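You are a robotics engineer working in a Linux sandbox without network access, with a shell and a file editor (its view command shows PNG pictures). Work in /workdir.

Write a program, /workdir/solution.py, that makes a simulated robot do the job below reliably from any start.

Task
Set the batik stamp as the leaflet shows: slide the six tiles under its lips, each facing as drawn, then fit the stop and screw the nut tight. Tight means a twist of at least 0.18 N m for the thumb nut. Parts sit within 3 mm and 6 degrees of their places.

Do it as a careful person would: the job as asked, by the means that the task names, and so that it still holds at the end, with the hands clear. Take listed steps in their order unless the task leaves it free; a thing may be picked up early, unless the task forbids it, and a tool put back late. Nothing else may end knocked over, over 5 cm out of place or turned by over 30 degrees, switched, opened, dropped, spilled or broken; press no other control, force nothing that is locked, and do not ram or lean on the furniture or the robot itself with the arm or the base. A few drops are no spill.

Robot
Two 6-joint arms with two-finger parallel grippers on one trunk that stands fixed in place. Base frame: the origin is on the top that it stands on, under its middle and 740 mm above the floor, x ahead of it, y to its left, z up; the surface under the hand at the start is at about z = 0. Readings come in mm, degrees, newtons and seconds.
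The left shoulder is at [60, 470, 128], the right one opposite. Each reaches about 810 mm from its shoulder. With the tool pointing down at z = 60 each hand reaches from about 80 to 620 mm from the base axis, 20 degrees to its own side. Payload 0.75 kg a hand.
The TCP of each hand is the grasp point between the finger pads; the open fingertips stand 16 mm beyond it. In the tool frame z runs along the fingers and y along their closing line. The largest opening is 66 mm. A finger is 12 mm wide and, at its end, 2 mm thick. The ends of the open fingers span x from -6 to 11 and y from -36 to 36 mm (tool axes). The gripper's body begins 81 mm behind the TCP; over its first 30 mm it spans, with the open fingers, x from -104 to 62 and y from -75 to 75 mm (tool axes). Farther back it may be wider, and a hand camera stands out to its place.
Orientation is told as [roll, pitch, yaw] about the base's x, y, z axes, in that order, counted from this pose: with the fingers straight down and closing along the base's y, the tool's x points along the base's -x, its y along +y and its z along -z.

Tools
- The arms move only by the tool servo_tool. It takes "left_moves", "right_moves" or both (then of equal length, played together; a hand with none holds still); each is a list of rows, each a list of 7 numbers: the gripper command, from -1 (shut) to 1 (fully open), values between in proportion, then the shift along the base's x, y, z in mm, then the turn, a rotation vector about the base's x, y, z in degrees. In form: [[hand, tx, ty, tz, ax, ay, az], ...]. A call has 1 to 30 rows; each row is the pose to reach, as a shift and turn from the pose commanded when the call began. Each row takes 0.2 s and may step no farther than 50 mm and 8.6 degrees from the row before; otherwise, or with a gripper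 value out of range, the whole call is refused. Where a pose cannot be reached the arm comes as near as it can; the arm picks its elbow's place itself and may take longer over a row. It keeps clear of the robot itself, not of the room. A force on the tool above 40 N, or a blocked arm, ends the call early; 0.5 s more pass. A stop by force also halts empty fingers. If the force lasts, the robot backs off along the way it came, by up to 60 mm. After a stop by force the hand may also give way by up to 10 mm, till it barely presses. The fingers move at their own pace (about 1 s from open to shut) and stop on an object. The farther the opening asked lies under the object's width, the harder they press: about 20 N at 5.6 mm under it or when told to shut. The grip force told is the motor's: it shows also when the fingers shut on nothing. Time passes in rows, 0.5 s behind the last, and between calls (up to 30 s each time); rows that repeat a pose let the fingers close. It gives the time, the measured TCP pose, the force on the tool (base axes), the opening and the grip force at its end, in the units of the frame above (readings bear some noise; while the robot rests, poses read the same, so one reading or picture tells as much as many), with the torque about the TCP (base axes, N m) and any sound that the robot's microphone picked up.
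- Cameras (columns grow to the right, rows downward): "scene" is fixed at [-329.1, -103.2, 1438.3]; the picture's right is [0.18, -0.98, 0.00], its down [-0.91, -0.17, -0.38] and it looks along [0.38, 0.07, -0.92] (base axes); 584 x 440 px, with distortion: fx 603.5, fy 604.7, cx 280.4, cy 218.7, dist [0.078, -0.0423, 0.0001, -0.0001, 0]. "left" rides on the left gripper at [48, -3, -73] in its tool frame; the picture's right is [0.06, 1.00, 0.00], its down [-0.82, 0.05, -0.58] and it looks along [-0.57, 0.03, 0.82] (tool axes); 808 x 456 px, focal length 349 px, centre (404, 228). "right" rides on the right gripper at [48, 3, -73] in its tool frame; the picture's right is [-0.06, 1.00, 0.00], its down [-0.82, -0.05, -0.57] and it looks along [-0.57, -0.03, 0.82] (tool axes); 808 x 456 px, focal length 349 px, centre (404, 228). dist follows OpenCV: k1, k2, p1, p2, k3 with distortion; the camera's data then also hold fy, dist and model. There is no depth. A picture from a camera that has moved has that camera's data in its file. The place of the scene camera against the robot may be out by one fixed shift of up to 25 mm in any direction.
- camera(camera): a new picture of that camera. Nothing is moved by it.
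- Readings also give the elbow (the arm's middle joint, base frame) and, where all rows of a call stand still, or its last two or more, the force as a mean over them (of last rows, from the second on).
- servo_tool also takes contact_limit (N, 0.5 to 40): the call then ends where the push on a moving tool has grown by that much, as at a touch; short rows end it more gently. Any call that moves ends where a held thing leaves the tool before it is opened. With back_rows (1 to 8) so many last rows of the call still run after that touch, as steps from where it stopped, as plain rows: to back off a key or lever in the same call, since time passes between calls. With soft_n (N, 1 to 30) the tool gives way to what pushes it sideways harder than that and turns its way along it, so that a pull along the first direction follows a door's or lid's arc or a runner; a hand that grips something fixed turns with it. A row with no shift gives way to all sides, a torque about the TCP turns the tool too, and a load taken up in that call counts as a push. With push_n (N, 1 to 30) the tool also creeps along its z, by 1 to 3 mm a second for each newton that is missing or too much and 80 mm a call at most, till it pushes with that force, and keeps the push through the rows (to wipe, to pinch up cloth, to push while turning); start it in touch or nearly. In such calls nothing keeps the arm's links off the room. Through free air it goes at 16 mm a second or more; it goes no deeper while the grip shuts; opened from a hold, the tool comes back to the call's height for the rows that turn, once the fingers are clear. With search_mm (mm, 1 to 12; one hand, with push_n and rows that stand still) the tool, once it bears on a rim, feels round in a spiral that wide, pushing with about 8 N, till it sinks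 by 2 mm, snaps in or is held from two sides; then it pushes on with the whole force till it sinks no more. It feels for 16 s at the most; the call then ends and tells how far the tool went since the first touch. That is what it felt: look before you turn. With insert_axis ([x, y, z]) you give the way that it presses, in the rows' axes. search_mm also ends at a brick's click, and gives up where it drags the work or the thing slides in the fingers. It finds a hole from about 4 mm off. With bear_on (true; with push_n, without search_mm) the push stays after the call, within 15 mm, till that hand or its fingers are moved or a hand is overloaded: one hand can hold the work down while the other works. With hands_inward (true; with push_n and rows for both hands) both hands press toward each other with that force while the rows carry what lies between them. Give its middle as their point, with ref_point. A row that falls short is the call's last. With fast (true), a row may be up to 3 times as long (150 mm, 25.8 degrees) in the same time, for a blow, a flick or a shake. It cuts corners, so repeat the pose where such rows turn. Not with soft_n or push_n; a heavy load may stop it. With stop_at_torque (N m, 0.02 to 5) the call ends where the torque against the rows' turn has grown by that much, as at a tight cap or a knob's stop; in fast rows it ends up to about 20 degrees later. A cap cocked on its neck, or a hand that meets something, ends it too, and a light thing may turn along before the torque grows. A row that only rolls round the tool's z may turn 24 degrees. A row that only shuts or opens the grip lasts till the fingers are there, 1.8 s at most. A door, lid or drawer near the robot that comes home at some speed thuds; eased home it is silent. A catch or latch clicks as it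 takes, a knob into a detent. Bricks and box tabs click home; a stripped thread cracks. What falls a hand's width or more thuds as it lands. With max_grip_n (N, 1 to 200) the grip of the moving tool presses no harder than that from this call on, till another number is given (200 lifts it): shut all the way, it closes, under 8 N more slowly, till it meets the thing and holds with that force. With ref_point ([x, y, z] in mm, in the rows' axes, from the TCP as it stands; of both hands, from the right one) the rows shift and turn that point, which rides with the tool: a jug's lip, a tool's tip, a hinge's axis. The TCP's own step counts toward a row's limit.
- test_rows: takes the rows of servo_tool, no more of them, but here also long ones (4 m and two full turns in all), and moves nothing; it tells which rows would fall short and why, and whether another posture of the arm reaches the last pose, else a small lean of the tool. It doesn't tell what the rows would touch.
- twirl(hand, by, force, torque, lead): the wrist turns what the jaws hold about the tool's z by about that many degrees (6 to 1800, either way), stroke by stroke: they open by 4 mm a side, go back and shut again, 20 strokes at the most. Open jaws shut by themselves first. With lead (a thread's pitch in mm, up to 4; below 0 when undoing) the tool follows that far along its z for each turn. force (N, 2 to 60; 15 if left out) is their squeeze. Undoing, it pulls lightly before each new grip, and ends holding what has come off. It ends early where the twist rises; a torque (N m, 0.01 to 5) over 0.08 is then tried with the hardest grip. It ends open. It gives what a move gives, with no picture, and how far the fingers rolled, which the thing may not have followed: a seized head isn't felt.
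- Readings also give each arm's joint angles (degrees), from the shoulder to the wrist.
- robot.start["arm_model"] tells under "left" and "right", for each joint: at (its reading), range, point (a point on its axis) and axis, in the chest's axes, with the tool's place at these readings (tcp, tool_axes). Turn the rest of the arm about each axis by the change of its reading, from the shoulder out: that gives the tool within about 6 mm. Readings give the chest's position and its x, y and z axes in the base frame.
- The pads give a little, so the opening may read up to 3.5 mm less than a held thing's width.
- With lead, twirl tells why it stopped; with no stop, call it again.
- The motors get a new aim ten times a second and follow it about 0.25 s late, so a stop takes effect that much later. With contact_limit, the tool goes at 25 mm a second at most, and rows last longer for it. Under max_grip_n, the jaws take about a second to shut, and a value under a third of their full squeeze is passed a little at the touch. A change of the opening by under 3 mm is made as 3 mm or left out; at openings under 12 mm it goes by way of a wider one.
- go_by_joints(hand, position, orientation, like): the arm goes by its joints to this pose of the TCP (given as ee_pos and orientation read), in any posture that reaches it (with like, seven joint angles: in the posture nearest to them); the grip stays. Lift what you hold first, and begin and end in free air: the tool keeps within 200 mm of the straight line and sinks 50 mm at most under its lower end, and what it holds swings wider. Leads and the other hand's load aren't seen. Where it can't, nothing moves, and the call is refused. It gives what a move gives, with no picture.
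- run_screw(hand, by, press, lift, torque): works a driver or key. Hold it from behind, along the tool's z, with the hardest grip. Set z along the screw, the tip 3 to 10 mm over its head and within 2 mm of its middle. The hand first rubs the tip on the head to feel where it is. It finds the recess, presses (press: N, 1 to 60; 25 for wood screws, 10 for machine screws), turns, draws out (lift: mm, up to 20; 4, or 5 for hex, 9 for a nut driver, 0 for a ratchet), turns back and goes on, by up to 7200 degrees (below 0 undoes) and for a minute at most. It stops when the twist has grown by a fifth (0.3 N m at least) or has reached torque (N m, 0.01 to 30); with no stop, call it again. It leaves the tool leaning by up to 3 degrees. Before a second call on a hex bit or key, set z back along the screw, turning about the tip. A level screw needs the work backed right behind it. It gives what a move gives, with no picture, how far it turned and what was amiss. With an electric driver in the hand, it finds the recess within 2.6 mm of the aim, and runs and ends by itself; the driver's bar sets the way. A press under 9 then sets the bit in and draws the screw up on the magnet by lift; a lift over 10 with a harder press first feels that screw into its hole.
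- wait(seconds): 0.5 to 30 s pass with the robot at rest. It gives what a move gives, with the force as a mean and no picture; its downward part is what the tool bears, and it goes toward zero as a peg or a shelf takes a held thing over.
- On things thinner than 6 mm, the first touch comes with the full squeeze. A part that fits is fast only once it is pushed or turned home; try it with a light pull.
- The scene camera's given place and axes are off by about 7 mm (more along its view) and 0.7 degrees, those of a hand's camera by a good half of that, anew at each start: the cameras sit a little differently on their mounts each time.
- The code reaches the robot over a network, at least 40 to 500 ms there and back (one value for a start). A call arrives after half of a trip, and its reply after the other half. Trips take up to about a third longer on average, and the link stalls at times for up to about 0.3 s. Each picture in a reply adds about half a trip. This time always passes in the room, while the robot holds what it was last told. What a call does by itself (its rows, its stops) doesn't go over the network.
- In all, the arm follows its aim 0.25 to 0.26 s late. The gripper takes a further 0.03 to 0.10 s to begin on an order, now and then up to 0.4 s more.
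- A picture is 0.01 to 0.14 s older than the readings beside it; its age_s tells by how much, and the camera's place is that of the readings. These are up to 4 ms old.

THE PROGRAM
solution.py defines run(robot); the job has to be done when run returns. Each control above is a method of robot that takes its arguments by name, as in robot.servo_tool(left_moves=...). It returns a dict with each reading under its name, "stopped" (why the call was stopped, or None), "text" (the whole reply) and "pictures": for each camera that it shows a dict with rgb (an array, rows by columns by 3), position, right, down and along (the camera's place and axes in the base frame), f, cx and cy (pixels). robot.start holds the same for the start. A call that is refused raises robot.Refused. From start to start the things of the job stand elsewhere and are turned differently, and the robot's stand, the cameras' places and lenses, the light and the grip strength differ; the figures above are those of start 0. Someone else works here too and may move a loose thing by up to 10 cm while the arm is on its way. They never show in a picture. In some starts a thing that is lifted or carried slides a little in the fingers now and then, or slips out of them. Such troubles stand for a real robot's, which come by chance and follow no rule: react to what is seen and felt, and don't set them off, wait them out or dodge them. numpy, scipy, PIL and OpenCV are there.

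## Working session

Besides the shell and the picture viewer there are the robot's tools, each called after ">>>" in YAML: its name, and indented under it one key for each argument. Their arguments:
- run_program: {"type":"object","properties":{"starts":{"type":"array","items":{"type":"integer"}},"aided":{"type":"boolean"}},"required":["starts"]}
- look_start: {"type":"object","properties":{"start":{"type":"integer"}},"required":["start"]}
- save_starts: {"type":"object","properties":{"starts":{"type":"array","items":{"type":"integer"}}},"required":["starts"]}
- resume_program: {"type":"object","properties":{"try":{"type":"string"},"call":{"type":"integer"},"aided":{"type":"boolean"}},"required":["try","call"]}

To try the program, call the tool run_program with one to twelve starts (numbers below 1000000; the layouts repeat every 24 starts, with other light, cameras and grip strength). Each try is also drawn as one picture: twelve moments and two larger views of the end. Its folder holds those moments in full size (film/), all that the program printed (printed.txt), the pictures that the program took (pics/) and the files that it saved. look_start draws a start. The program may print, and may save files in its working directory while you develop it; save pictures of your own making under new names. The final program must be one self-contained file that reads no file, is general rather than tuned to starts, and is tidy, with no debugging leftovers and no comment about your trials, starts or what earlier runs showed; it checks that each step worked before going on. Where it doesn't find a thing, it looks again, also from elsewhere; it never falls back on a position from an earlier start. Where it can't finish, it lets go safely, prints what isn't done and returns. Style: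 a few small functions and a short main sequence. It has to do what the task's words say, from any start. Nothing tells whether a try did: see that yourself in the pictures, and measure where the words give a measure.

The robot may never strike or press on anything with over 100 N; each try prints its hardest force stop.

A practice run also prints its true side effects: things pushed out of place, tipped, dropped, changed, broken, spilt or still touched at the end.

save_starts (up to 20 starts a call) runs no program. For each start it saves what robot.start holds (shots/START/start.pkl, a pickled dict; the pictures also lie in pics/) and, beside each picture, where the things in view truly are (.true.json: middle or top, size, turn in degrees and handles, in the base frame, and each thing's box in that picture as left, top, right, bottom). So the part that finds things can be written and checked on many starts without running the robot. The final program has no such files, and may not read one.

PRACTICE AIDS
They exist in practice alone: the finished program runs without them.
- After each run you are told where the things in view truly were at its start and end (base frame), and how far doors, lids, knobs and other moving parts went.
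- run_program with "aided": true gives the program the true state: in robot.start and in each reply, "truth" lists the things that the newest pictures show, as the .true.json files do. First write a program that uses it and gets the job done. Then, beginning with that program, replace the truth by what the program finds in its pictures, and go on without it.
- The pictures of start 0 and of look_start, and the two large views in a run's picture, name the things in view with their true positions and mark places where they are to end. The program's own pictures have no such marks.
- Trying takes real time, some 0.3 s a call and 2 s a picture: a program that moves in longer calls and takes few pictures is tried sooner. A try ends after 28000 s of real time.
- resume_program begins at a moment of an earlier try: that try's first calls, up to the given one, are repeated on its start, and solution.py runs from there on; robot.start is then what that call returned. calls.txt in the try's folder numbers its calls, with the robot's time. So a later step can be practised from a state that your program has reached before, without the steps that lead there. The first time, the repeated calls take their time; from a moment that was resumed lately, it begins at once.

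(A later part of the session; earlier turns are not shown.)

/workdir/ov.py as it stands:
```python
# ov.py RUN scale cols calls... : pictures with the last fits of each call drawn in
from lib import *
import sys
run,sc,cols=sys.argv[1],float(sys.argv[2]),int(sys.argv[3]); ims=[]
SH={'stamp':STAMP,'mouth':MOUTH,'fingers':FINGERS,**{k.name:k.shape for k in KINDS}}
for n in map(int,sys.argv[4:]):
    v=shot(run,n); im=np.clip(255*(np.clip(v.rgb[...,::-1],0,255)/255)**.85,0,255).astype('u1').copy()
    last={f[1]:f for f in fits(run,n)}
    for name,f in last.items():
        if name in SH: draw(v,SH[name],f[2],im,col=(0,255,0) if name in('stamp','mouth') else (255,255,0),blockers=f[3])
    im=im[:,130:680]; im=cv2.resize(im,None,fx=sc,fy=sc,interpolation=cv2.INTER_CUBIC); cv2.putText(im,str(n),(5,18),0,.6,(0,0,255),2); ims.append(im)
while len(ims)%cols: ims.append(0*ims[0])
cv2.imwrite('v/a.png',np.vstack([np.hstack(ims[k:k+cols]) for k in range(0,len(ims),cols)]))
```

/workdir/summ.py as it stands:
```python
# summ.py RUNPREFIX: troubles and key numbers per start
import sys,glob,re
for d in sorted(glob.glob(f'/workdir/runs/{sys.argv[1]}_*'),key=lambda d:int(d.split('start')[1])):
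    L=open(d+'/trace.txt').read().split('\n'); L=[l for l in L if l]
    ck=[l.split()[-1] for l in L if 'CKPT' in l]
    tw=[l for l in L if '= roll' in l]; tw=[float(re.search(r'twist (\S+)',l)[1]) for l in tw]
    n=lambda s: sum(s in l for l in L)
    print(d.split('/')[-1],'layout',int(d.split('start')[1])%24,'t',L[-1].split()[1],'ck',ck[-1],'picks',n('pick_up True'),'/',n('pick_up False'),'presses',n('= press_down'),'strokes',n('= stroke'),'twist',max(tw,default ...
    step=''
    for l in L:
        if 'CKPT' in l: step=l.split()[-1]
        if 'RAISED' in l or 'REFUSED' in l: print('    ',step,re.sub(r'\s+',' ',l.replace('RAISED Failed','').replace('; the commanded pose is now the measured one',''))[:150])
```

>>> run_program:
  starts: [96,97,98,99,100,101,102,103,104,105,106,107]

```text
start 96: the program ran to its end; ended at 1047 s after 627 calls; force stops 0; side effects: none; picture: runs/025_start96/film.png
truly, at the start (base frame, mm): shoot tile middle [65.0, 247.0, 15.0], turned -8.0 degrees; flower tile middle [240.0, 226.0, 15.0], turned -4.0 degrees; fish tile middle [290.0, 484.0, 15.0], turned 5.0 degrees; fish tile middle [128.0, -95.0, 15.0], turned 3.0 degrees; flower tile middle [203.0, 298.0, 15.0], turned 169.0 degrees; shoot tile middle [107.0, 317.0, 15.0], turned -168.0 degrees; end stop middle [359.0, -185.0, 5.0], turned -108.0 degrees; thumb nut middle [274.0, 50.0, 7.0], turned -84.0 degrees; leaflet middle [423.0, 192.0, 133.0], turned -84.0 degrees
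truly, at the end (base frame, mm): shoot tile middle [140.0, 52.0, 81.0], turned 90.0 degrees; flower tile middle [140.0, 82.0, 81.0], turned -90.0 degrees; fish tile middle [140.0, 112.0, 81.0], turned 90.0 degrees; fish tile middle [139.0, 142.0, 81.0], turned -90.0 degrees; flower tile middle [139.0, 172.0, 81.0], turned 90.0 degrees; shoot tile middle [139.0, 202.0, 81.0], turned -90.0 degrees; end stop middle [140.0, 7.0, 71.0], turned -90.0 degrees; thumb nut middle [140.0, -5.0, 82.0], turned -100.0 degrees; leaflet middle [423.0, 192.0, 133.0], turned -84.0 degrees; stamp back middle [140.0, 100.0, 49.0], turned -90.0 degrees
Trouble in set_tile: the left arm did not get there (stopped in row 6 (left hand): the held thing left the tool; the commanded pose is now the measured one)

start 97: the program ran to its end; ended at 860 s after 450 calls; force stops 0; side effects: none; picture: runs/025_start97/film.png
truly, at the start (base frame, mm): shoot tile middle [235.0, -65.0, 15.0], turned -3.0 degrees; flower tile middle [44.0, -175.0, 15.0], turned 35.0 degrees; fish tile middle [205.0, 114.0, 15.0], turned 74.0 degrees; fish tile middle [240.0, -172.0, 15.0], turned -93.0 degrees; flower tile middle [183.0, 264.0, 15.0], turned -146.0 degrees; shoot tile middle [339.0, 185.0, 15.0], turned -48.0 degrees; end stop middle [354.0, -401.0, 5.0], turned -134.0 degrees; thumb nut middle [259.0, -338.0, 7.0], turned 62.0 degrees; leaflet middle [400.0, -100.0, 133.0], turned -92.0 degrees; stamp back middle [140.0, -100.0, 49.0], turned -90.0 degrees
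truly, at the end (base frame, mm): shoot tile middle [140.0, 2.0, 81.0], turned -90.0 degrees; flower tile middle [139.0, -28.0, 81.0], turned 90.0 degrees; fish tile middle [139.0, -88.0, 81.0], turned 90.0 degrees; fish tile middle [140.0, -58.0, 81.0], turned -90.0 degrees; flower tile middle [139.0, -118.0, 81.0], turned -90.0 degrees; shoot tile middle [140.0, -148.0, 81.0], turned 90.0 degrees; end stop middle [140.0, -193.0, 71.0], turned -90.0 degrees; thumb nut middle [140.0, -205.0, 82.0], turned -100.0 degrees; stamp back middle [140.0, -100.0, 49.0], turned -90.0 degrees; leaflet middle [400.0, -100.0, 133.0], turned -92.0 degrees

start 98: the program ran to its end; ended at 2977 s after 1739 calls; force stops 0; side effects: none; picture: runs/025_start98/film.png
truly, at the start (base frame, mm): shoot tile middle [479.0, -56.0, 15.0], turned -144.0 degrees; flower tile middle [477.0, 297.0, 15.0], turned 166.0 degrees; fish tile middle [356.0, -127.0, 15.0], turned -157.0 degrees; fish tile middle [202.0, 369.0, 15.0], turned 108.0 degrees; flower tile middle [550.0, -190.0, 15.0], turned -121.0 degrees; shoot tile middle [516.0, -122.0, 15.0], turned -128.0 degrees; end stop middle [477.0, 175.0, 5.0], turned -20.0 degrees; thumb nut middle [352.0, 457.0, 7.0], turned 87.0 degrees; leaflet middle [174.0, 6.0, 133.0], turned 86.0 degrees; stamp back middle [360.0, 100.0, 49.0], turned 90.0 degrees
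truly, at the end (base frame, mm): shoot tile middle [360.0, -2.0, 81.0], turned 90.0 degrees; flower tile middle [360.0, 28.0, 81.0], turned 90.0 degrees; fish tile middle [360.0, 88.0, 81.0], turned -90.0 degrees; fish tile middle [360.0, 58.0, 81.0], turned 90.0 degrees; flower tile middle [360.0, 118.0, 81.0], turned -90.0 degrees; shoot tile middle [360.0, 148.0, 81.0], turned -90.0 degrees; end stop middle [360.0, 192.0, 71.0], turned 90.0 degrees; thumb nut middle [360.0, 205.0, 82.0], turned -11.0 degrees
Trouble in fit_stop: the stop does not go in
Trouble in fit_stop: the stop does not go in
Trouble in fit_stop: the stop does not go in

start 99: the program ran to its end; ended at 1641 s after 989 calls; force stops 0; side effects: cap nut on the floor; picture: runs/025_start99/film.png
truly, at the start (base frame, mm): shoot tile middle [225.0, 336.0, 15.0], turned 15.0 degrees; flower tile middle [279.0, -211.0, 15.0], turned 9.0 degrees; fish tile middle [53.0, 162.0, 15.0], turned 156.0 degrees; fish tile middle [104.0, -112.0, 15.0], turned 42.0 degrees; flower tile middle [98.0, 270.0, 15.0], turned 20.0 degrees; shoot tile middle [221.0, 209.0, 15.0], turned 169.0 degrees; end stop middle [257.0, 39.0, 5.0], turned -62.0 degrees; thumb nut middle [188.0, -98.0, 7.0], turned -30.0 degrees; leaflet middle [421.0, 112.0, 133.0], turned -94.0 degrees; stamp back middle [140.0, 100.0, 49.0], turned -90.0 degrees
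truly, at the end (base frame, mm): shoot tile middle [140.0, 201.0, 81.0], turned -90.0 degrees; flower tile middle [140.0, 171.0, 81.0], turned 90.0 degrees; fish tile middle [139.0, 111.0, 81.0], turned 90.0 degrees; fish tile middle [140.0, 141.0, 81.0], turned -90.0 degrees; flower tile middle [140.0, 81.0, 81.0], turned 90.0 degrees; shoot tile middle [140.0, 51.0, 81.0], turned 90.0 degrees; end stop middle [140.0, 7.0, 71.0], turned -90.0 degrees; stamp back middle [140.0, 100.0, 49.0], turned -90.0 degrees; leaflet middle [421.0, 112.0, 133.0], turned -94.0 degrees
Trouble in screw_nut: the nut is not on the stud
Trouble in screw_nut: no nut was found
Trouble in screw_nut: no nut was found
Trouble in screw_nut: no nut was found
Trouble in screw_nut: no nut was found
Trouble in screw_nut: no nut was found
Trouble in screw_nut: no nut was found
Trouble in screw_nut: no nut was found
Not done: the nut

start 100: the program ran to its end; ended at 1178 s after 686 calls; force stops 0; side effects: none; picture: runs/025_start100/film.png
truly, at the start (base frame, mm): shoot tile middle [260.0, -259.0, 15.0], turned -124.0 degrees; flower tile middle [262.0, 193.0, 15.0], turned -84.0 degrees; fish tile middle [288.0, -402.0, 15.0], turned 28.0 degrees; fish tile middle [-2.0, 268.0, 15.0], turned 51.0 degrees; flower tile middle [121.0, -227.0, 15.0], turned -66.0 degrees; shoot tile middle [-19.0, -163.0, 15.0], turned -1.0 degrees; end stop middle [9.0, 139.0, 5.0], turned -30.0 degrees; thumb nut middle [201.0, 340.0, 7.0], turned -146.0 degrees
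truly, at the end (base frame, mm): shoot tile middle [110.0, -2.0, 81.0], turned -90.0 degrees; flower tile middle [110.0, -122.0, 81.0], turned -90.0 degrees; fish tile middle [110.0, -62.0, 81.0], turned -90.0 degrees; fish tile middle [110.0, -92.0, 81.0], turned 90.0 degrees; flower tile middle [110.0, -32.0, 81.0], turned -90.0 degrees; shoot tile middle [110.0, -152.0, 81.0], turned 90.0 degrees; end stop middle [110.0, 42.0, 71.0], turned 90.0 degrees; thumb nut middle [110.0, 55.0, 82.0], turned 172.0 degrees
Trouble in screw_nut: the nut is not on the stud
Trouble in screw_nut: the nut is not on the stud
Trouble in screw_nut: the nut is not on the stud
Trouble in screw_nut: the nut is not on the stud

start 101: the program ran to its end; ended at 1251 s after 759 calls; force stops 0; side effects: cap tile5 on the floor; picture: runs/025_start101/film.png
truly, at the start (base frame, mm): shoot tile middle [133.0, 163.0, 15.0], turned 64.0 degrees; flower tile middle [10.0, -146.0, 15.0], turned -166.0 degrees; fish tile middle [287.0, -103.0, 15.0], turned -51.0 degrees; fish tile middle [285.0, -230.0, 15.0], turned 160.0 degrees; flower tile middle [96.0, 103.0, 15.0], turned 60.0 degrees; shoot tile middle [-34.0, 152.0, 15.0], turned 157.0 degrees; end stop middle [32.0, -320.0, 5.0], turned 68.0 degrees; thumb nut middle [68.0, -160.0, 7.0], turned 23.0 degrees; leaflet middle [444.0, -149.0, 133.0], turned -85.0 degrees; stamp back middle [140.0, -100.0, 49.0], turned -90.0 degrees
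truly, at the end (base frame, mm): shoot tile middle [140.0, -22.0, 81.0], turned -89.0 degrees; flower tile middle [140.0, -52.0, 81.0], turned -89.0 degrees; fish tile middle [140.0, -112.0, 81.0], turned 91.0 degrees; fish tile middle [140.0, -82.0, 81.0], turned -89.0 degrees; flower tile middle [140.0, -142.0, 81.0], turned 91.0 degrees; end stop middle [32.0, -320.0, 5.0], turned 68.0 degrees; thumb nut middle [68.0, -160.0, 7.0], turned 23.0 degrees; stamp back middle [140.0, -100.0, 49.0], turned -90.0 degrees; leaflet middle [444.0, -149.0, 133.0], turned -85.0 degrees
Trouble in set_tile: the left arm did not get there (stopped in row 9 (left hand): the held thing left the tool; the commanded pose is now the measured one)
Trouble in set_tile: no shoot tile was found
Trouble in set_tile: no shoot tile was found
Trouble in set_tile: no shoot tile was found
Trouble in set_tile: no shoot tile was found
Trouble in set_tile: no shoot tile was found
Trouble in set_tile: no shoot tile was found
Trouble in set_tile: no shoot tile was found
Trouble in set_tile: no shoot tile was found
Not done: tile 6 (shoot tile), the stop, the nut

start 102: the program ran to its end; ended at 910 s after 508 calls; force stops 0; side effects: none; picture: runs/025_start102/film.png
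truly, at the start (base frame, mm): shoot tile middle [213.0, -3.0, 15.0], turned -35.0 degrees; flower tile middle [192.0, -403.0, 15.0], turned 66.0 degrees; fish tile middle [109.0, 119.0, 15.0], turned -104.0 degrees; fish tile middle [108.0, -307.0, 15.0], turned 44.0 degrees; flower tile middle [193.0, 143.0, 15.0], turned -109.0 degrees; shoot tile middle [230.0, 223.0, 15.0], turned 7.0 degrees; end stop middle [23.0, -317.0, 5.0], turned 159.0 degrees; thumb nut middle [80.0, -215.0, 7.0], turned -55.0 degrees; leaflet middle [426.0, -133.0, 133.0], turned -91.0 degrees; stamp back middle [140.0, -50.0, 49.0], turned -90.0 degrees
truly, at the end (base frame, mm): shoot tile middle [140.0, 52.0, 81.0], turned -90.0 degrees; flower tile middle [140.0, 22.0, 81.0], turned 90.0 degrees; fish tile middle [140.0, -38.0, 81.0], turned 90.0 degrees; fish tile middle [140.0, -8.0, 81.0], turned -90.0 degrees; flower tile middle [140.0, -68.0, 81.0], turned -90.0 degrees; shoot tile middle [140.0, -98.0, 81.0], turned 90.0 degrees; end stop middle [140.0, -143.0, 71.0], turned -90.0 degrees; thumb nut middle [140.0, -155.0, 82.0], turned -40.0 degrees; leaflet middle [426.0, -133.0, 133.0], turned -91.0 degrees

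start 103: the program ran to its end; ended at 786 s after 432 calls; force stops 0; side effects: none; picture: runs/025_start103/film.png
truly, at the start (base frame, mm): shoot tile middle [244.0, 337.0, 15.0], turned 104.0 degrees; flower tile middle [265.0, -231.0, 15.0], turned -159.0 degrees; fish tile middle [216.0, 77.0, 15.0], turned 156.0 degrees; fish tile middle [49.0, -180.0, 15.0], turned -72.0 degrees; flower tile middle [18.0, 241.0, 15.0], turned 126.0 degrees; shoot tile middle [-19.0, 178.0, 15.0], turned 154.0 degrees; end stop middle [156.0, -350.0, 5.0], turned 148.0 degrees; thumb nut middle [131.0, -190.0, 7.0], turned 88.0 degrees; leaflet middle [427.0, 56.0, 133.0], turned -87.0 degrees
truly, at the end (base frame, mm): shoot tile middle [140.0, -48.0, 81.0], turned 90.0 degrees; flower tile middle [140.0, 72.0, 81.0], turned -90.0 degrees; fish tile middle [140.0, 12.0, 81.0], turned 90.0 degrees; fish tile middle [140.0, 42.0, 81.0], turned -90.0 degrees; flower tile middle [140.0, -18.0, 81.0], turned 90.0 degrees; shoot tile middle [140.0, 102.0, 81.0], turned -90.0 degrees; end stop middle [140.0, -92.0, 71.0], turned -90.0 degrees; thumb nut middle [140.0, -105.0, 82.0], turned 81.0 degrees

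start 104: the program ran to its end; ended at 816 s after 443 calls; force stops 0; side effects: none; picture: runs/025_start104/film.png
truly, at the start (base frame, mm): shoot tile middle [274.0, 132.0, 15.0], turned -89.0 degrees; flower tile middle [22.0, -306.0, 15.0], turned -167.0 degrees; fish tile middle [11.0, 235.0, 15.0], turned -58.0 degrees; fish tile middle [150.0, -115.0, 15.0], turned -118.0 degrees; flower tile middle [109.0, 297.0, 15.0], turned 74.0 degrees; shoot tile middle [192.0, 271.0, 15.0], turned -76.0 degrees; end stop middle [141.0, -225.0, 5.0], turned -125.0 degrees; thumb nut middle [240.0, -80.0, 7.0], turned -133.0 degrees; leaflet middle [446.0, 104.0, 133.0], turned -82.0 degrees
truly, at the end (base frame, mm): shoot tile middle [140.0, 52.0, 81.0], turned 90.0 degrees; flower tile middle [140.0, 172.0, 81.0], turned -90.0 degrees; fish tile middle [140.0, 112.0, 81.0], turned 90.0 degrees; fish tile middle [139.0, 142.0, 81.0], turned -90.0 degrees; flower tile middle [140.0, 82.0, 81.0], turned 90.0 degrees; shoot tile middle [140.0, 202.0, 81.0], turned -90.0 degrees; end stop middle [140.0, 8.0, 71.0], turned -90.0 degrees; thumb nut middle [140.0, -5.0, 82.0], turned -131.0 degrees; stamp back middle [140.0, 100.0, 49.0], turned -90.0 degrees

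start 105: the program ran to its end; ended at 749 s after 408 calls; force stops 0; side effects: none; picture: runs/025_start105/film.png
truly, at the start (base frame, mm): shoot tile middle [99.0, 271.0, 15.0], turned 29.0 degrees; flower tile middle [220.0, -143.0, 15.0], turned -104.0 degrees; fish tile middle [99.0, 144.0, 15.0], turned -156.0 degrees; fish tile middle [248.0, -300.0, 15.0], turned -44.0 degrees; flower tile middle [259.0, 47.0, 15.0], turned -68.0 degrees; shoot tile middle [30.0, 174.0, 15.0], turned -142.0 degrees; end stop middle [233.0, -69.0, 5.0], turned -84.0 degrees; thumb nut middle [87.0, -294.0, 7.0], turned -20.0 degrees; leaflet middle [419.0, -54.0, 133.0], turned -95.0 degrees
truly, at the end (base frame, mm): shoot tile middle [139.0, 2.0, 81.0], turned -90.0 degrees; flower tile middle [139.0, -28.0, 81.0], turned 90.0 degrees; fish tile middle [140.0, -88.0, 81.0], turned 90.0 degrees; fish tile middle [139.0, -58.0, 81.0], turned -90.0 degrees; flower tile middle [140.0, -118.0, 81.0], turned -90.0 degrees; shoot tile middle [140.0, -148.0, 81.0], turned 90.0 degrees; end stop middle [140.0, -192.0, 71.0], turned -90.0 degrees; thumb nut middle [140.0, -205.0, 82.0], turned -7.0 degrees; stamp back middle [140.0, -100.0, 49.0], turned -90.0 degrees

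start 106: the program ran to its end; ended at 854 s after 412 calls; force stops 0; side effects: none; picture: runs/025_start106/film.png
truly, at the start (base frame, mm): shoot tile middle [151.0, 212.0, 15.0], turned -138.0 degrees; flower tile middle [218.0, -257.0, 15.0], turned 116.0 degrees; fish tile middle [217.0, -9.0, 15.0], turned 63.0 degrees; fish tile middle [233.0, -180.0, 15.0], turned 8.0 degrees; flower tile middle [138.0, 303.0, 15.0], turned 1.0 degrees; shoot tile middle [223.0, 118.0, 15.0], turned -85.0 degrees; end stop middle [410.0, -379.0, 5.0], turned -175.0 degrees; thumb nut middle [46.0, -302.0, 7.0], turned -44.0 degrees; leaflet middle [441.0, -79.0, 133.0], turned -81.0 degrees; stamp back middle [140.0, -100.0, 49.0], turned -90.0 degrees
truly, at the end (base frame, mm): shoot tile middle [140.0, -148.0, 81.0], turned 90.0 degrees; flower tile middle [140.0, -28.0, 81.0], turned 90.0 degrees; fish tile middle [140.0, -88.0, 81.0], turned 90.0 degrees; fish tile middle [140.0, -58.0, 81.0], turned -90.0 degrees; flower tile middle [140.0, -118.0, 81.0], turned 90.0 degrees; shoot tile middle [140.0, 2.0, 81.0], turned -90.0 degrees; end stop middle [140.0, -192.0, 71.0], turned -90.0 degrees; thumb nut middle [140.0, -205.0, 82.0], turned -39.0 degrees; stamp back middle [140.0, -100.0, 49.0], turned -90.0 degrees

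start 107: the program ran to its end; ended at 808 s after 432 calls; force stops 0; side effects: none; picture: runs/025_start107/film.png
truly, at the start (base frame, mm): shoot tile middle [224.0, -74.0, 15.0], turned 108.0 degrees; flower tile middle [200.0, -327.0, 15.0], turned -64.0 degrees; fish tile middle [178.0, 324.0, 15.0], turned -13.0 degrees; fish tile middle [195.0, -249.0, 15.0], turned 4.0 degrees; flower tile middle [130.0, 172.0, 15.0], turned 58.0 degrees; shoot tile middle [254.0, 142.0, 15.0], turned 4.0 degrees; end stop middle [276.0, -225.0, 5.0], turned 95.0 degrees; thumb nut middle [-7.0, -315.0, 7.0], turned 24.0 degrees; leaflet middle [413.0, 24.0, 133.0], turned -91.0 degrees; stamp back middle [140.0, 0.0, 49.0], turned -90.0 degrees
truly, at the end (base frame, mm): shoot tile middle [140.0, 102.0, 81.0], turned -90.0 degrees; flower tile middle [140.0, 72.0, 81.0], turned -90.0 degrees; fish tile middle [140.0, 12.0, 81.0], turned 90.0 degrees; fish tile middle [140.0, 42.0, 81.0], turned -90.0 degrees; flower tile middle [140.0, -18.0, 81.0], turned 90.0 degrees; shoot tile middle [139.0, -49.0, 81.0], turned 90.0 degrees; end stop middle [140.0, -93.0, 71.0], turned -90.0 degrees; thumb nut middle [140.0, -105.0, 82.0], turned 22.0 degrees
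```

```bash
cd /workdir; python summ.py 025 | cut -c1-170 | grep -v "no nut was\|no shoot tile was"; n=$(grep -n "CKPT 8" runs/025_start99/trace.txt | cut -d: -f1); tail -n +$n runs/025_start99/trace.txt | grep -v " move " | head -75 | cut -c1-170
```

```text
025_start96 layout 0 t 1047 ck 8 picks 11 / 1 presses 12 strokes 10 twist 0.33 | ok
     6 281 474 pick_up ('the left arm did not get there (stopped in row 6 (left hand): the held thing left the tool)')
025_start97 layout 1 t 860 ck 8 picks 10 / 1 presses 8 strokes 8 twist 0.34 | ok
025_start98 layout 2 t 2977 ck 8 picks 15 / 0 presses 46 strokes 8 twist 0.33 | ok
     7 832 1447 lower_into ('the stop does not go in')
     7 1107 1886 lower_into ('the stop does not go in')
     7 1383 2325 lower_into ('the stop does not go in')
025_start99 layout 3 t 1639 ck 8 picks 10 / 0 presses 12 strokes 1 twist 0.02 | NOT DONE
     8 484 762 regrip ('the nut is not on the stud')
025_start100 layout 4 t 1178 ck 8 picks 10 / 1 presses 13 strokes 14 twist 0.33 | ok
     8 515 838 regrip ('the nut is not on the stud')
     8 577 963 regrip ('the nut is not on the stud')
     8 646 1105 regrip ('the nut is not on the stud')
     8 657 1126 regrip ('the nut is not on the stud')
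025_start101 layout 5 t 1249 ck 6 picks 7 / 0 presses 5 strokes 0 twist 0 | NOT DONE
     1  45 86 put_down ('the left arm did not get there (stopped in row 9 (left hand): the held thing left the tool)')
025_start102 layout 6 t 910 ck 8 picks 11 / 4 presses 8 strokes 8 twist 0.32 | ok
025_start103 layout 7 t 786 ck 8 picks 10 / 0 presses 8 strokes 8 twist 0.33 | ok
025_start104 layout 8 t 816 ck 8 picks 10 / 1 presses 8 strokes 8 twist 0.38 | ok
025_start105 layout 9 t 749 ck 8 picks 12 / 0 presses 8 strokes 8 twist 0.34 | ok
025_start106 layout 10 t 854 ck 8 picks 11 / 0 presses 8 strokes 8 twist 0.35 | ok
025_start107 layout 11 t 808 ck 8 picks 11 / 0 presses 8 strokes 8 twist 0.33 | ok
456   717  CKPT 8
456   717  screw_nut 
458   719    fit mouth <fit 226 0.90> [0.2 0.2 0.4 0.1 0.0 0.0]
458   719   = stamp_in 
458   719    fit nut <fit 2 0.03> [ 1.5 -0.1 -1.5  0.0  0.2 -0.0]
458   719   = on_stud None
460   721     fit nut <fit 67 0.99> [-0.4  0.0  1.3  0.0  0.0  0.1]
460   721    = measure <nut [187.8 -98.1   1.2] 0>
460   721   = find <nut [187.8 -98.1   1.2] 0>
460   721   = plan_for <right g[ -0.0  -0.0  19.0 -90.0 155.9   0.0] to [105.0   0.0  82.0   0.0   0.0 120.0] True 2>
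462   723     fit nut <fit 66 0.97> [-0.3 -0.3 -0.3 -0.0 -0.0 -0.1]
462   723    = measure <nut [187.5 -98.4   0.9] -0>
463   725    = settle True [-0.3 -0.5  1.2  0.1  0.0 -0.1]
464   727    = settle True [ 0.6 -0.1 -0.9 -0.0  0.0 -0.1]
465   729    = set_gap F[-0.5 -1.4  0.1] gap 24.8
465   729    = held_in [199.9  47.7   0.9   0.0   0.0  89.7] F[-0.5 -1.4  0.1] gap 24.8
466   731   = pick_up True
468   734    fit nut <fit 59 0.87> [ 1.2  0.1 -1.6  1.0 -1.4 -0.0]
468   734   = look_at_held [  1.0  -0.3 -21.8   0.3  -1.7 -60.1]
468   734    fit mouth <fit 175 0.94> [-0.2  0.1  0.2  0.0  0.0  0.1]
468   734   = stamp_in held at [ 90.3  -0.7 108.2   0.6   0.1 120.1]
468   734   = settle True [-1.2 -0.8  2.2  0.3 -0.4  0.1]
468   734   lower_into  right [105.0   0.0  83.0   0.0   0.0 120.0] 9 (0.5, 0.4, 1.5, 1.2, 1.5, 5) [(0, 0), (1, 0), (-1, 0), (0, 0.8), (0, -0.8), (2, 0), (-2, 
469   736    hover_over  right [105.0   0.0  83.0   0.0   0.0 120.0] 9 (0.5, 0.4, 1.5, 1.2, 1.5, 5)
470   736      fit nut <fit 62 0.91> [-0.1 -0.1 -0.7 -1.2  1.1  0.3]
470   736     = look_at_held [  0.9  -0.3 -22.5  -0.3  -0.1 -59.9]
470   736      fit mouth <fit 123 0.88> [ 0.4 -0.2 -0.3  0.0 -0.1  0.1]
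470   736     = stamp_in held at [105.2  -0.4  86.5  -0.9  -0.4 120.3]
472   740     = settle True [ 0.4 -0.2  0.4  0.2  0.3 -0.2]
473   740      fit nut <fit 62 0.91> [ 0.1  0.2  0.0  0.5 -0.2 -0.4]
473   740     = look_at_held [  1.0  -0.2 -22.4   0.1  -0.5 -60.3]
473   740      fit mouth <fit 127 0.91> [ 0.5 -0.1 -0.1  0.0 -0.1  0.0]
473   740     = stamp_in held at [104.0   0.8  92.6   1.9   1.3 119.4]
475   744     = settle True [ 0.5 -0.2  0.5  0.4 -0.3 -0.2]
476   744      fit nut <fit 62 0.91> [-0.0  0.0 -0.0  0.2  0.1 -0.1]
476   744     = look_at_held [  1.1  -0.2 -22.4   0.4  -0.6 -60.3]
476   744      fit mouth <fit 128 0.91> [ 0.3 -0.1 -0.1  0.0 -0.1  0.0]
476   744     = stamp_in held at [104.2   0.8  92.9   2.1   1.1 119.7]
476   744    = held_in [104.2   0.8  92.9   2.1   1.1 119.7] F[1.3 7.4 0.9] gap 24.8
477   746    = press_down 9.9 F[ 0.1 -0.9  0.9] gap 24.8
478   746     fit nut <fit 61 0.90> [-0.1 -0.3  0.0 -0.8  0.3  0.3]
478   746    = look_at_held [  0.8  -0.2 -22.4  -0.2   0.1 -60.1]
478   746     fit mouth <fit 117 0.87> [-1.8 -0.5 -0.2  0.0 -0.1  0.0]
478   746    = stamp_in held at [107.1   0.7  83.8   0.5   0.2 119.9]
478   746    = held_in [107.1   0.7  83.8   0.5   0.2 119.9] F[ 0.1 -0.9  0.9] gap 24.8
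479   751    = roll False to 140 at 139.8 twist 0.02 F[-1.1 -2.2 -2.4] gap 24.8 grip 33.2
481   753    = set_gap F[ 0.8 -2.7 -0.6] gap 38.0
481   753   = stroke 0.0 q5 140
481   753   tighten  right [105.0   0.0  82.0   0.0   0.0   0.0]
481   753    regrip  right [105.0   0.0  82.0   0.0   0.0   0.0]
482   758      TEXT servo_tool {} right joints allow a turn about the tool's z of: [200.0, -140.0] | heard: thud, thud
483   762     = roll False to -160 at -160.2 twist -0.02 F[-0.8 -5.2 -1.6] gap 38.0 grip 0.1
484   762      fit nut <fit 2 0.03> [-1.1  0.9 -1.8 -0.1 -0.1  0.0]
484   762     = on_stud None
484   762    regrip RAISED Failed('the nut is not on the stud')
484   762  recover 
487   766   = set_gap F[0.1 1.2 0.5] gap 49.8
488   768  screw_nut 
491   774    fit mouth <fit 235 0.90> [ 0.7  0.1 -0.0  0.0  0.1  0.1]
491   774   = stamp_in 
491   774    fit nut <fit 2 0.03> [ 1.6 -0.5 -1.7  0.1  0.2  0.0]
491   774   = on_stud None
491   774    sweep  150 -5
515   815    sweep  320 10
535   852     fit nut <fit 5 0.07> [-0.1  0.2  0.1 -0.0 -0.0 -0.0]
535   852     fit nut <fit 9 0.13> [ -1.0  -9.1   1.6   0.0   0.0 -81.2]
535   852     fit nut <fit 8 0.12> [-1.4 -9.0  3.1  0.6  0.7 38.1]
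535   852     fit nut <fit 34 0.50> [ -0.7 -10.0   0.9 -90.3   2.5  -1.6]
535   852    = measure None
535   852    sweep  240 -20
558   892   find RAISED Failed('no nut was found')
558   892  recover 
560   894  screw_nut 
563   900    fit mouth <fit 235 0.90> [ 0.9 -0.0  0.2  0.1  0.1  0.1]
563   900   = stamp_in 
```

```bash
cd /workdir && python ov.py 025_start99 1 2 473 476 478 484; n=$(grep -n "CKPT 8" runs/025_start100/trace.txt | cut -d: -f1); tail -n +$n runs/025_start100/trace.txt | grep -E "held_in|= roll|on_stud|RAISED|TEXT|press_down|set_gap|fit nut" | head -120 | tail -n +10| cut -c1-130
```

```text
346   589      fit nut <fit 58 0.85> [ 0.0 -0.0 -0.0 -0.1 -0.1  0.1]
355   603      fit nut <fit 59 0.87> [-0.0 -0.0 -0.1  0.1  0.2 -0.0]
361   612      fit nut <fit 59 0.87> [-0.0 -0.0  0.1 -0.2  0.0 -0.1]
365   619    = held_in [ 104.2   -0.5   92.7   -0.8    1.0 -120.2] F[-0.2 -0.2  0.6] gap 24.8
366   621    = press_down 9.7 F[-0.3  3.8 11.1] gap 24.8
367   621     fit nut <fit 60 0.88> [-0.2  0.1 -0.0  0.4  0.8 -0.1]
367   621    = held_in [ 102.4   -1.1   86.5    1.0    0.8 -120.3] F[-0.3  3.8 11.1] gap 24.8
369   623      fit nut <fit 61 0.90> [-0.1  0.0  0.1  0.0  0.2  0.1]
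372   627      fit nut <fit 60 0.88> [ 0.2 -0.1 -0.2 -0.1 -0.5 -0.1]
376   632      fit nut <fit 59 0.87> [ 0.1 -0.1  0.0 -0.3 -0.3  0.1]
379   636      fit nut <fit 60 0.88> [ 0.0  0.0 -0.0  0.0 -0.1  0.1]
381   638      fit nut <fit 59 0.87> [-0.0  0.0  0.0 -0.1 -0.1 -0.1]
384   643    = held_in [ 104.9   -0.2   92.5   -1.7    0.6 -118.8] F[-0.2  0.4 -0.6] gap 24.8
385   645    = press_down 9.5 F[-1.6  5.4  9.0] gap 24.8
386   645     fit nut <fit 60 0.88> [-0.2  0.2  0.0  0.6  0.7  0.1]
386   645    = held_in [ 103.7   -0.2   86.2    0.1    0.1 -118.6] F[-1.6  5.4  9.0] gap 24.8
388   647      fit nut <fit 59 0.87> [-0.1  0.0  0.1  0.0  0.4 -0.2]
391   651      fit nut <fit 59 0.87> [ 0.2 -0.1 -0.0 -0.2 -0.9  0.1]
396   658      fit nut <fit 59 0.87> [ 0.1 -0.0 -0.0 -0.1 -0.4  0.2]
398   660      fit nut <fit 59 0.87> [-0.1 -0.0  0.0 -0.1  0.5 -0.2]
400   662      fit nut <fit 57 0.84> [ 0.0 -0.0 -0.0 -0.0 -0.1 -0.0]
404   669    = held_in [ 103.2   -0.3   92.2   -1.5    0.2 -118.9] F[-1.0  1.9 -0.5] gap 24.8
405   671    = press_down 9.2 F[ 0.1  5.7 15.3] gap 24.8
406   671     fit nut <fit 60 0.88> [-0.3  0.2  0.2  0.7  1.1 -0.1]
406   671    = held_in [ 101.7   -0.7   86.7    0.9   -0.1 -118.9] F[ 0.1  5.7 15.3] gap 24.8
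408   674      fit nut <fit 61 0.90> [-0.0 -0.0 -0.0  0.1  0.2 -0.1]
412   679      fit nut <fit 56 0.82> [ 0.2 -0.1  0.0 -0.3 -1.0  0.0]
416   684      fit nut <fit 60 0.88> [-0.0  0.0  0.0  0.1  0.1  0.2]
418   686      fit nut <fit 56 0.82> [-0.0 -0.1 -0.0 -0.2  0.1 -0.3]
421   690      fit nut <fit 58 0.85> [-0.0  0.0 -0.0  0.1  0.2  0.1]
424   696    = held_in [ 104.2    0.5   90.8   -0.6    0.7 -118.9] F[ 0.2  4.3 -1.5] gap 24.8
425   698    = press_down 7.8 F[-1.8  5.9 15.1] gap 24.8
426   698     fit nut <fit 42 0.62> [-0.4  0.2 -0.0  1.1  2.7 -0.3]
426   698    = held_in [ 101.8    0.3   85.6    3.2    1.1 -119.2] F[-1.8  5.9 15.1] gap 24.8
428   700      fit nut <fit 44 0.65> [-0.1  0.1  0.0  0.8  0.7 -0.1]
435   710      fit nut <fit 57 0.84> [-0.1  0.3  0.3  2.4  0.5  0.2]
444   724      fit nut <fit 57 0.84> [-0.0  0.2  0.0  1.0 -0.1  0.3]
453   738      fit nut <fit 53 0.78> [-0.1  0.1  0.1  0.2  0.3 -0.1]
460   748      fit nut <fit 57 0.84> [ 0.1  0.0 -0.1  0.1 -0.3  0.2]
461   750    = held_in [ 104.2   -1.2   92.3   -0.4    0.1 -118.3] F[ 0.2 -2.7  0.1] gap 24.8
462   752    = press_down 9.3 F[-1.5  8.0 13.1] gap 24.8
463   752     fit nut <fit 59 0.87> [-0.1  0.2  0.2  0.1  0.1  0.3]
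463   752    = held_in [ 103.9   -1.7   86.9    0.5   -0.2 -118.2] F[-1.5  8.0 13.1] gap 24.8
465   754      fit nut <fit 50 0.74> [-0.0 -0.1  0.0 -0.2  0.1 -0.4]
467   756      fit nut <fit 59 0.87> [ 0.2 -0.1 -0.1 -0.1 -0.6  0.4]
470   760      fit nut <fit 60 0.88> [-0.0 -0.0 -0.0  0.1  0.1 -0.0]
479   774      fit nut <fit 60 0.88> [-0.0  0.0  0.0  0.1  0.2 -0.1]
488   788      fit nut <fit 59 0.87> [-0.0 -0.0 -0.0  0.1  0.2 -0.1]
496   801    = held_in [ 105.7   -0.9   91.5   -0.1    0.3 -120.3] F[ 0.1  1.3 -0.1] gap 24.8
497   804    = press_down 8.5 F[0.1 4.9 9.9] gap 24.9
498   804     fit nut <fit 59 0.87> [-0.2  0.3  0.7 -0.6 -0.1  0.3]
498   804    = held_in [ 103.1    0.1   81.8    1.1    0.4 -119.9] F[0.1 4.9 9.9] gap 24.9
499   806    = roll False to 20 at 19.6 twist 0.10 F[-0.6  2.3 10.1] gap 24.9 grip 33.3
501   808    = set_gap F[ 0.9 -1.6  1.2] gap 38.0
503   815     = roll False to -160 at -159.9 twist -0.04 F[-1.0 -0.2  0.7] gap 38.0 grip 0.1
504   815      fit nut <fit 65 0.96> [ 1.5  2.9 -0.4  0.4  0.2 16.3]
504   815     = on_stud [ 1.5  2.9 -0.4  0.4  0.2 16.3]
508   821     = set_gap F[ 1.5 -5.5  0.3] gap 24.8
510   829     = roll False to 21 at 20.5 twist 0.02 F[ 1.8 -5.2  0.5] gap 24.8 grip 33.0
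512   831     = set_gap F[ 0.5 -5.7 -0.1] gap 37.8
514   838     = roll False to -159 at -158.9 twist 0.00 F[-0.9  2.4 -0.6] gap 37.8 grip 0.1
515   838      fit nut <fit 65 0.96> [ 1.7  3.1 -1.1  0.4  0.1 17.6]
515   838     = on_stud None
515   838    regrip RAISED Failed('the nut is not on the stud')
517   840   = set_gap F[ 0.1 -3.9  0.2] gap 49.8
522   850    fit nut <fit 62 0.91> [ -0.8   0.1  -2.7   0.4  -0.1 -12.3]
522   850   = on_stud [ -0.8   0.1  -2.7   0.4  -0.1 -12.3]
525   858     = roll False to -159 at -158.6 twist -0.03 F[-0.4  5.5 -1.0] gap 40.8 grip 0.0
526   858      fit nut <fit 63 0.93> [ 1.3  3.1 -0.7  0.3  0.1 17.6]
526   858     = on_stud [ 1.3  3.1 -0.7  0.3  0.1 17.6]
531   866     = set_gap F[ 1.3  4.6 -0.3] gap 24.8
533   874     = roll False to 22 at 21.7 twist 0.04 F[ 0.3 -3.4  2.2] gap 24.8 grip 32.8
535   876     = set_gap F[ 0.5 -2.8  0.1] gap 37.7
537   882     = roll False to -158 at -158.2 twist 0.03 F[0.6 1.1 0.3] gap 37.7 grip 0.0
538   882      fit nut <fit 65 0.96> [ 1.2  3.2 -1.3  0.2  0.4 -9.5]
538   882     = on_stud [ 1.2  3.2 -1.3  0.2  0.4 -9.5]
539   884     = set_gap F[0.7 3.2 1.3] gap 24.5
541   890     = roll False to 22 at 21.7 twist -0.01 F[0.0 8.4 2.7] gap 24.2 grip 32.8
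543   892     = set_gap F[ 0.3 -3.5  0.2] gap 38.2
545   899     = roll False to -163 at -162.7 twist 0.01 F[-0.5  0.2  1.0] gap 38.2 grip 0.0
546   899      fit nut <fit 64 0.94> [ 1.5  3.0 -1.7  0.3  0.4 -5.2]
546   899     = on_stud [ 1.5  3.0 -1.7  0.3  0.4 -5.2]
548   902     = set_gap F[ 1.2 -1.5  1.8] gap 24.8
550   908     = roll False to 22 at 21.7 twist 0.04 F[0.1 2.9 1.3] gap 24.2 grip 32.8
552   910     = set_gap F[ 0.8 -3.5  0.5] gap 38.2
554   917     = roll False to -163 at -162.8 twist -0.02 F[-1.0  3.5 -0.2] gap 38.2 grip 0.0
555   917      fit nut <fit 60 0.88> [ 1.2  3.2 -2.2  0.2  0.2 -4.2]
555   917     = on_stud [ 1.2  3.2 -2.2  0.2  0.2 -4.2]
558   922     = set_gap F[ 1.6 -1.8  3.8] gap 24.6
560   928     = roll False to 22 at 21.9 twist 0.02 F[1.5 1.3 0.6] gap 24.3 grip 33.3
562   930     = set_gap F[-0.5 -3.0  0.5] gap 38.3
564   936     = roll False to -163 at -162.4 twist -0.00 F[-0.7  3.1 -0.1] gap 38.3 grip 0.0
565   936      fit nut <fit 62 0.91> [ 1.3  2.8 -2.6  0.2  0.1 -4.0]
565   936     = on_stud [ 1.3  2.8 -2.6  0.2  0.1 -4.0]
570   945     = set_gap F[ 1.1 -1.5  0.1] gap 24.2
572   954     = roll False to 23 at 22.5 twist 0.01 F[1.5 1.8 3.1] gap 24.2 grip 33.4
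574   956     = set_gap F[ 0.6 -3.7  1.0] gap 38.2
576   963     = roll False to -162 at -162.0 twist -0.02 F[-1.0  5.6 -0.3] gap 38.2 grip 0.2
577   963      fit nut <fit 58 0.85> [ 1.5  3.2 -3.3  0.1  0.3 -3.6]
577   963     = on_stud None
577   963    regrip RAISED Failed('the nut is not on the stud')
579   965   = set_gap F[-0.1  1.4 -1.3] gap 50.2
584   974    fit nut <fit 59 0.87> [-0.7  0.1 -5.0  0.2  0.0 -3.6]
584   974   = on_stud [-0.7  0.1 -5.0  0.2  0.0 -3.6]
587   983     = roll False to -159 at -158.6 twist -0.03 F[-0.4  3.3  0.4] gap 41.2 grip 0.1
588   983      fit nut <fit 55 0.81> [ 1.0  3.1 -3.0 -0.3  0.4 -4.0]
588   983     = on_stud [ 1.0  3.1 -3.0 -0.3  0.4 -4.0]
592   990     = set_gap F[-0.1  5.6  0.8] gap 24.1
594   996     = roll False to 21 at 21.4 twist 0.04 F[-0.2  1.3  2.6] gap 24.1 grip 32.8
596   998     = set_gap F[ 0.3 -3.5  0.4] gap 38.1
598  1005     = roll False to -158 at -158.1 twist 0.01 F[-0.5  3.8 -1.0] gap 38.1 grip 0.0
```

View /workdir/v/a.png

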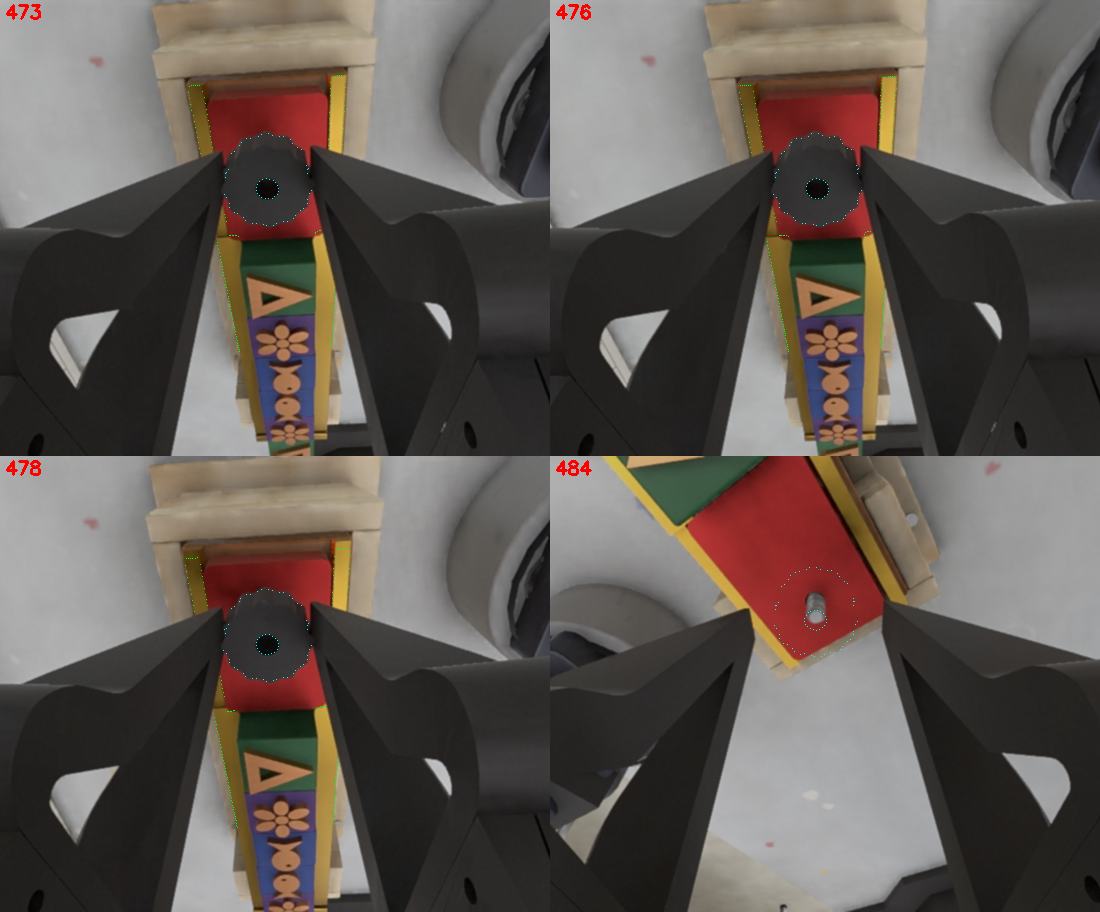

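```bash
cd /workdir && cat > t19.py <<'E'
import glob,re,sys
import numpy as np
step=sys.argv[1]
for d in sorted(glob.glob('runs/02[35]_*')+glob.glob('runs/018_*'),key=lambda d:int(d.split('start')[1])):
    L=open(d+'/trace.txt').read().split('\n'); on=False; out=[]
    for i,l in enumerate(L):
        if 'CKPT' in l: on=l.split()[-1]==step
        if on and '= press_down' in l:
            a=[x for x in L[:i] if '= held_in' in x][-1]; b=[x for x in L[i:] if '= held_in' in x]
            if not b: continue
            g=lambda s:[list(map(float,t.split())) for t in re.findall(r'\[([^\]]*)\]',s)]
            a,b=g(a),g(b[0]); out.append(f'({a[0][0]:.1f},{a[0][1]:.1f})->({b[0][0]:.1f},{b[0][1]:.1f},{b[0][2]:.1f}) F{b[1][2]:.0f}')
    print(d[5:],len(out),' '.join(out[:4]))
E
python t19.py 8; echo; python t19.py 7
```

```text
018_start72 1 (104.4,-0.2)->(104.9,0.1,81.4) F4
018_start73 0 
018_start74 3 (104.8,-0.8)->(106.7,-1.5,86.4) F12 (105.4,-0.4)->(106.8,-1.2,86.3) F11 (102.9,-0.5)->(105.8,0.4,81.4) F4
018_start75 0 
018_start76 2 (104.3,0.1)->(103.9,1.6,86.4) F16 (105.0,-0.2)->(105.1,0.1,81.7) F9
018_start77 1 (103.3,0.1)->(105.0,-0.1,81.5) F6
018_start78 2 (103.8,-0.2)->(104.1,-0.3,85.8) F8 (104.7,-0.0)->(105.0,0.1,81.6) F7
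018_start79 1 (103.8,0.5)->(104.8,0.2,81.2) F6
018_start80 1 (104.2,0.1)->(105.0,0.3,81.3) F5
018_start81 1 (103.4,-0.0)->(105.0,0.2,81.7) F5
018_start82 2 (103.7,-0.1)->(101.2,0.1,86.9) F16 (104.8,0.2)->(108.0,0.2,81.7) F2
018_start83 0 
023_start84 1 (104.1,0.4)->(105.9,0.1,81.3) F3
023_start85 1 (103.5,-0.1)->(105.0,0.2,81.5) F10
023_start86 1 (104.0,0.7)->(105.2,0.1,82.4) F0
023_start87 1 (104.3,-0.0)->(107.2,0.5,82.0) F-0
023_start88 1 (103.7,0.4)->(104.9,0.1,81.9) F6
023_start89 1 (104.2,-0.4)->(105.0,0.2,81.3) F2
023_start90 1 (104.3,0.5)->(104.8,0.2,81.1) F1
023_start91 1 (104.7,-0.2)->(105.1,0.1,83.2) F0
023_start92 2 (103.9,0.1)->(104.1,0.3,84.4) F7 (105.1,0.1)->(104.9,0.1,81.3) F1
023_start93 1 (104.0,0.3)->(105.0,-0.0,81.2) F6
023_start94 1 (104.0,0.1)->(106.0,0.1,81.2) F5
023_start95 1 (103.2,0.6)->(105.0,0.2,81.5) F3
025_start96 5 (104.0,-0.4)->(104.8,0.2,87.2) F10 (105.4,-0.3)->(105.9,-0.2,85.8) F7 (103.6,-0.3)->(102.9,-0.5,86.3) F9 (103.8,1.1)->(103.8,0.1,85.4) F11
025_start97 1 (104.1,0.0)->(107.6,0.2,81.5) F4
025_start98 4 (103.9,-0.5)->(104.2,-2.4,86.1) F12 (105.5,-0.8)->(105.7,-2.2,86.1) F16 (103.4,-0.4)->(103.3,-2.1,86.3) F15 (104.5,0.2)->(104.7,-0.0,81.2) F16
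025_start99 1 (104.2,0.8)->(107.1,0.7,83.8) F1
025_start100 6 (104.2,-0.5)->(102.4,-1.1,86.5) F11 (104.9,-0.2)->(103.7,-0.2,86.2) F9 (103.2,-0.3)->(101.7,-0.7,86.7) F15 (104.2,0.5)->(101.8,0.3,85.6) F15
025_start101 0 
025_start102 1 (104.4,0.1)->(105.0,0.0,81.5) F5
025_start103 1 (104.4,0.3)->(107.9,0.2,81.5) F3
025_start104 1 (104.3,-0.3)->(104.8,0.3,81.1) F-0
025_start105 1 (103.8,-0.2)->(103.6,0.2,81.6) F2
025_start106 1 (104.0,0.7)->(107.6,0.2,81.6) F4
025_start107 1 (103.9,-0.2)->(104.9,0.2,81.4) F4

018_start72 2 (92.2,-0.2)->(91.0,0.7,89.0) F15 (93.6,0.6)->(93.3,-0.1,76.2) F0
018_start73 0 
018_start74 1 (92.2,-0.5)->(94.0,0.9,79.0) F0
018_start75 0 
018_start76 2 (92.2,-0.0)->(93.5,2.0,85.3) F14 (92.8,-0.9)->(94.0,0.8,75.0) F1
018_start77 2 (91.4,0.5)->(90.8,0.6,89.1) F25 (92.8,0.1)->(92.7,-0.2,78.1) F2
018_start78 2 (91.4,0.2)->(90.8,0.6,89.2) F18 (92.9,0.0)->(94.0,-0.7,78.5) F1
018_start79 2 (92.5,0.5)->(91.1,1.0,88.7) F15 (93.3,0.6)->(92.7,0.6,78.7) F1
018_start80 3 (92.3,0.6)->(91.1,0.9,89.4) F14 (93.3,0.5)->(92.4,0.7,88.6) F15 (91.5,-0.2)->(93.2,-0.2,77.7) F0
018_start81 1 (91.1,0.2)->(93.7,-0.7,78.4) F0
018_start82 1 (92.4,0.4)->(91.7,-0.1,78.1) F3
018_start83 0 
023_start84 1 (92.3,0.1)->(93.8,-0.6,81.7) F3
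023_start85 2 (91.4,0.3)->(90.3,0.3,88.7) F19 (93.2,0.1)->(92.9,0.1,78.4) F1
023_start86 1 (92.3,0.5)->(93.3,0.2,79.1) F-0
023_start87 2 (91.5,0.3)->(89.7,0.2,89.2) F14 (93.4,0.3)->(94.0,-0.0,78.9) F-0
023_start88 1 (92.2,0.2)->(94.0,-0.2,79.7) F0
023_start89 1 (92.4,0.5)->(91.4,0.6,80.3) F2
023_start90 1 (92.1,0.3)->(92.9,0.6,82.3) F1
023_start91 1 (92.2,0.6)->(93.3,0.7,78.6) F0
023_start92 1 (92.0,0.0)->(92.7,-0.7,81.6) F-1
023_start93 2 (92.0,0.2)->(91.4,-0.6,89.3) F14 (92.7,-0.1)->(93.2,-0.5,79.7) F1
023_start94 2 (91.6,-0.3)->(90.4,-0.3,89.0) F17 (93.1,0.5)->(93.3,-0.3,80.9) F1
023_start95 1 (91.7,0.7)->(93.0,-0.2,77.7) F2
025_start96 1 (92.0,0.4)->(92.3,-0.8,81.9) F2
025_start97 1 (92.3,-0.1)->(90.9,0.1,77.0) F-2
025_start98 28 (92.4,-0.6)->(92.1,-2.5,87.0) F16 (93.3,-0.8)->(93.4,-2.3,85.8) F17 (92.5,-1.0)->(91.5,-3.6,86.9) F16 (92.5,-0.2)->(91.0,-1.8,86.6) F17
025_start99 1 (92.4,0.2)->(93.1,0.2,80.7) F-0
025_start100 1 (91.9,0.1)->(93.4,-0.0,75.9) F2
025_start101 0 
025_start102 1 (92.2,0.3)->(93.8,-0.4,79.6) F3
025_start103 1 (92.6,0.1)->(94.0,-0.2,79.9) F0
025_start104 1 (92.8,0.3)->(92.7,-0.5,79.5) F2
025_start105 1 (91.5,0.3)->(92.0,-0.7,77.1) F-1
025_start106 1 (91.6,0.2)->(93.0,0.3,79.5) F2
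025_start107 1 (92.1,-0.1)->(92.8,-0.0,79.9) F2
```

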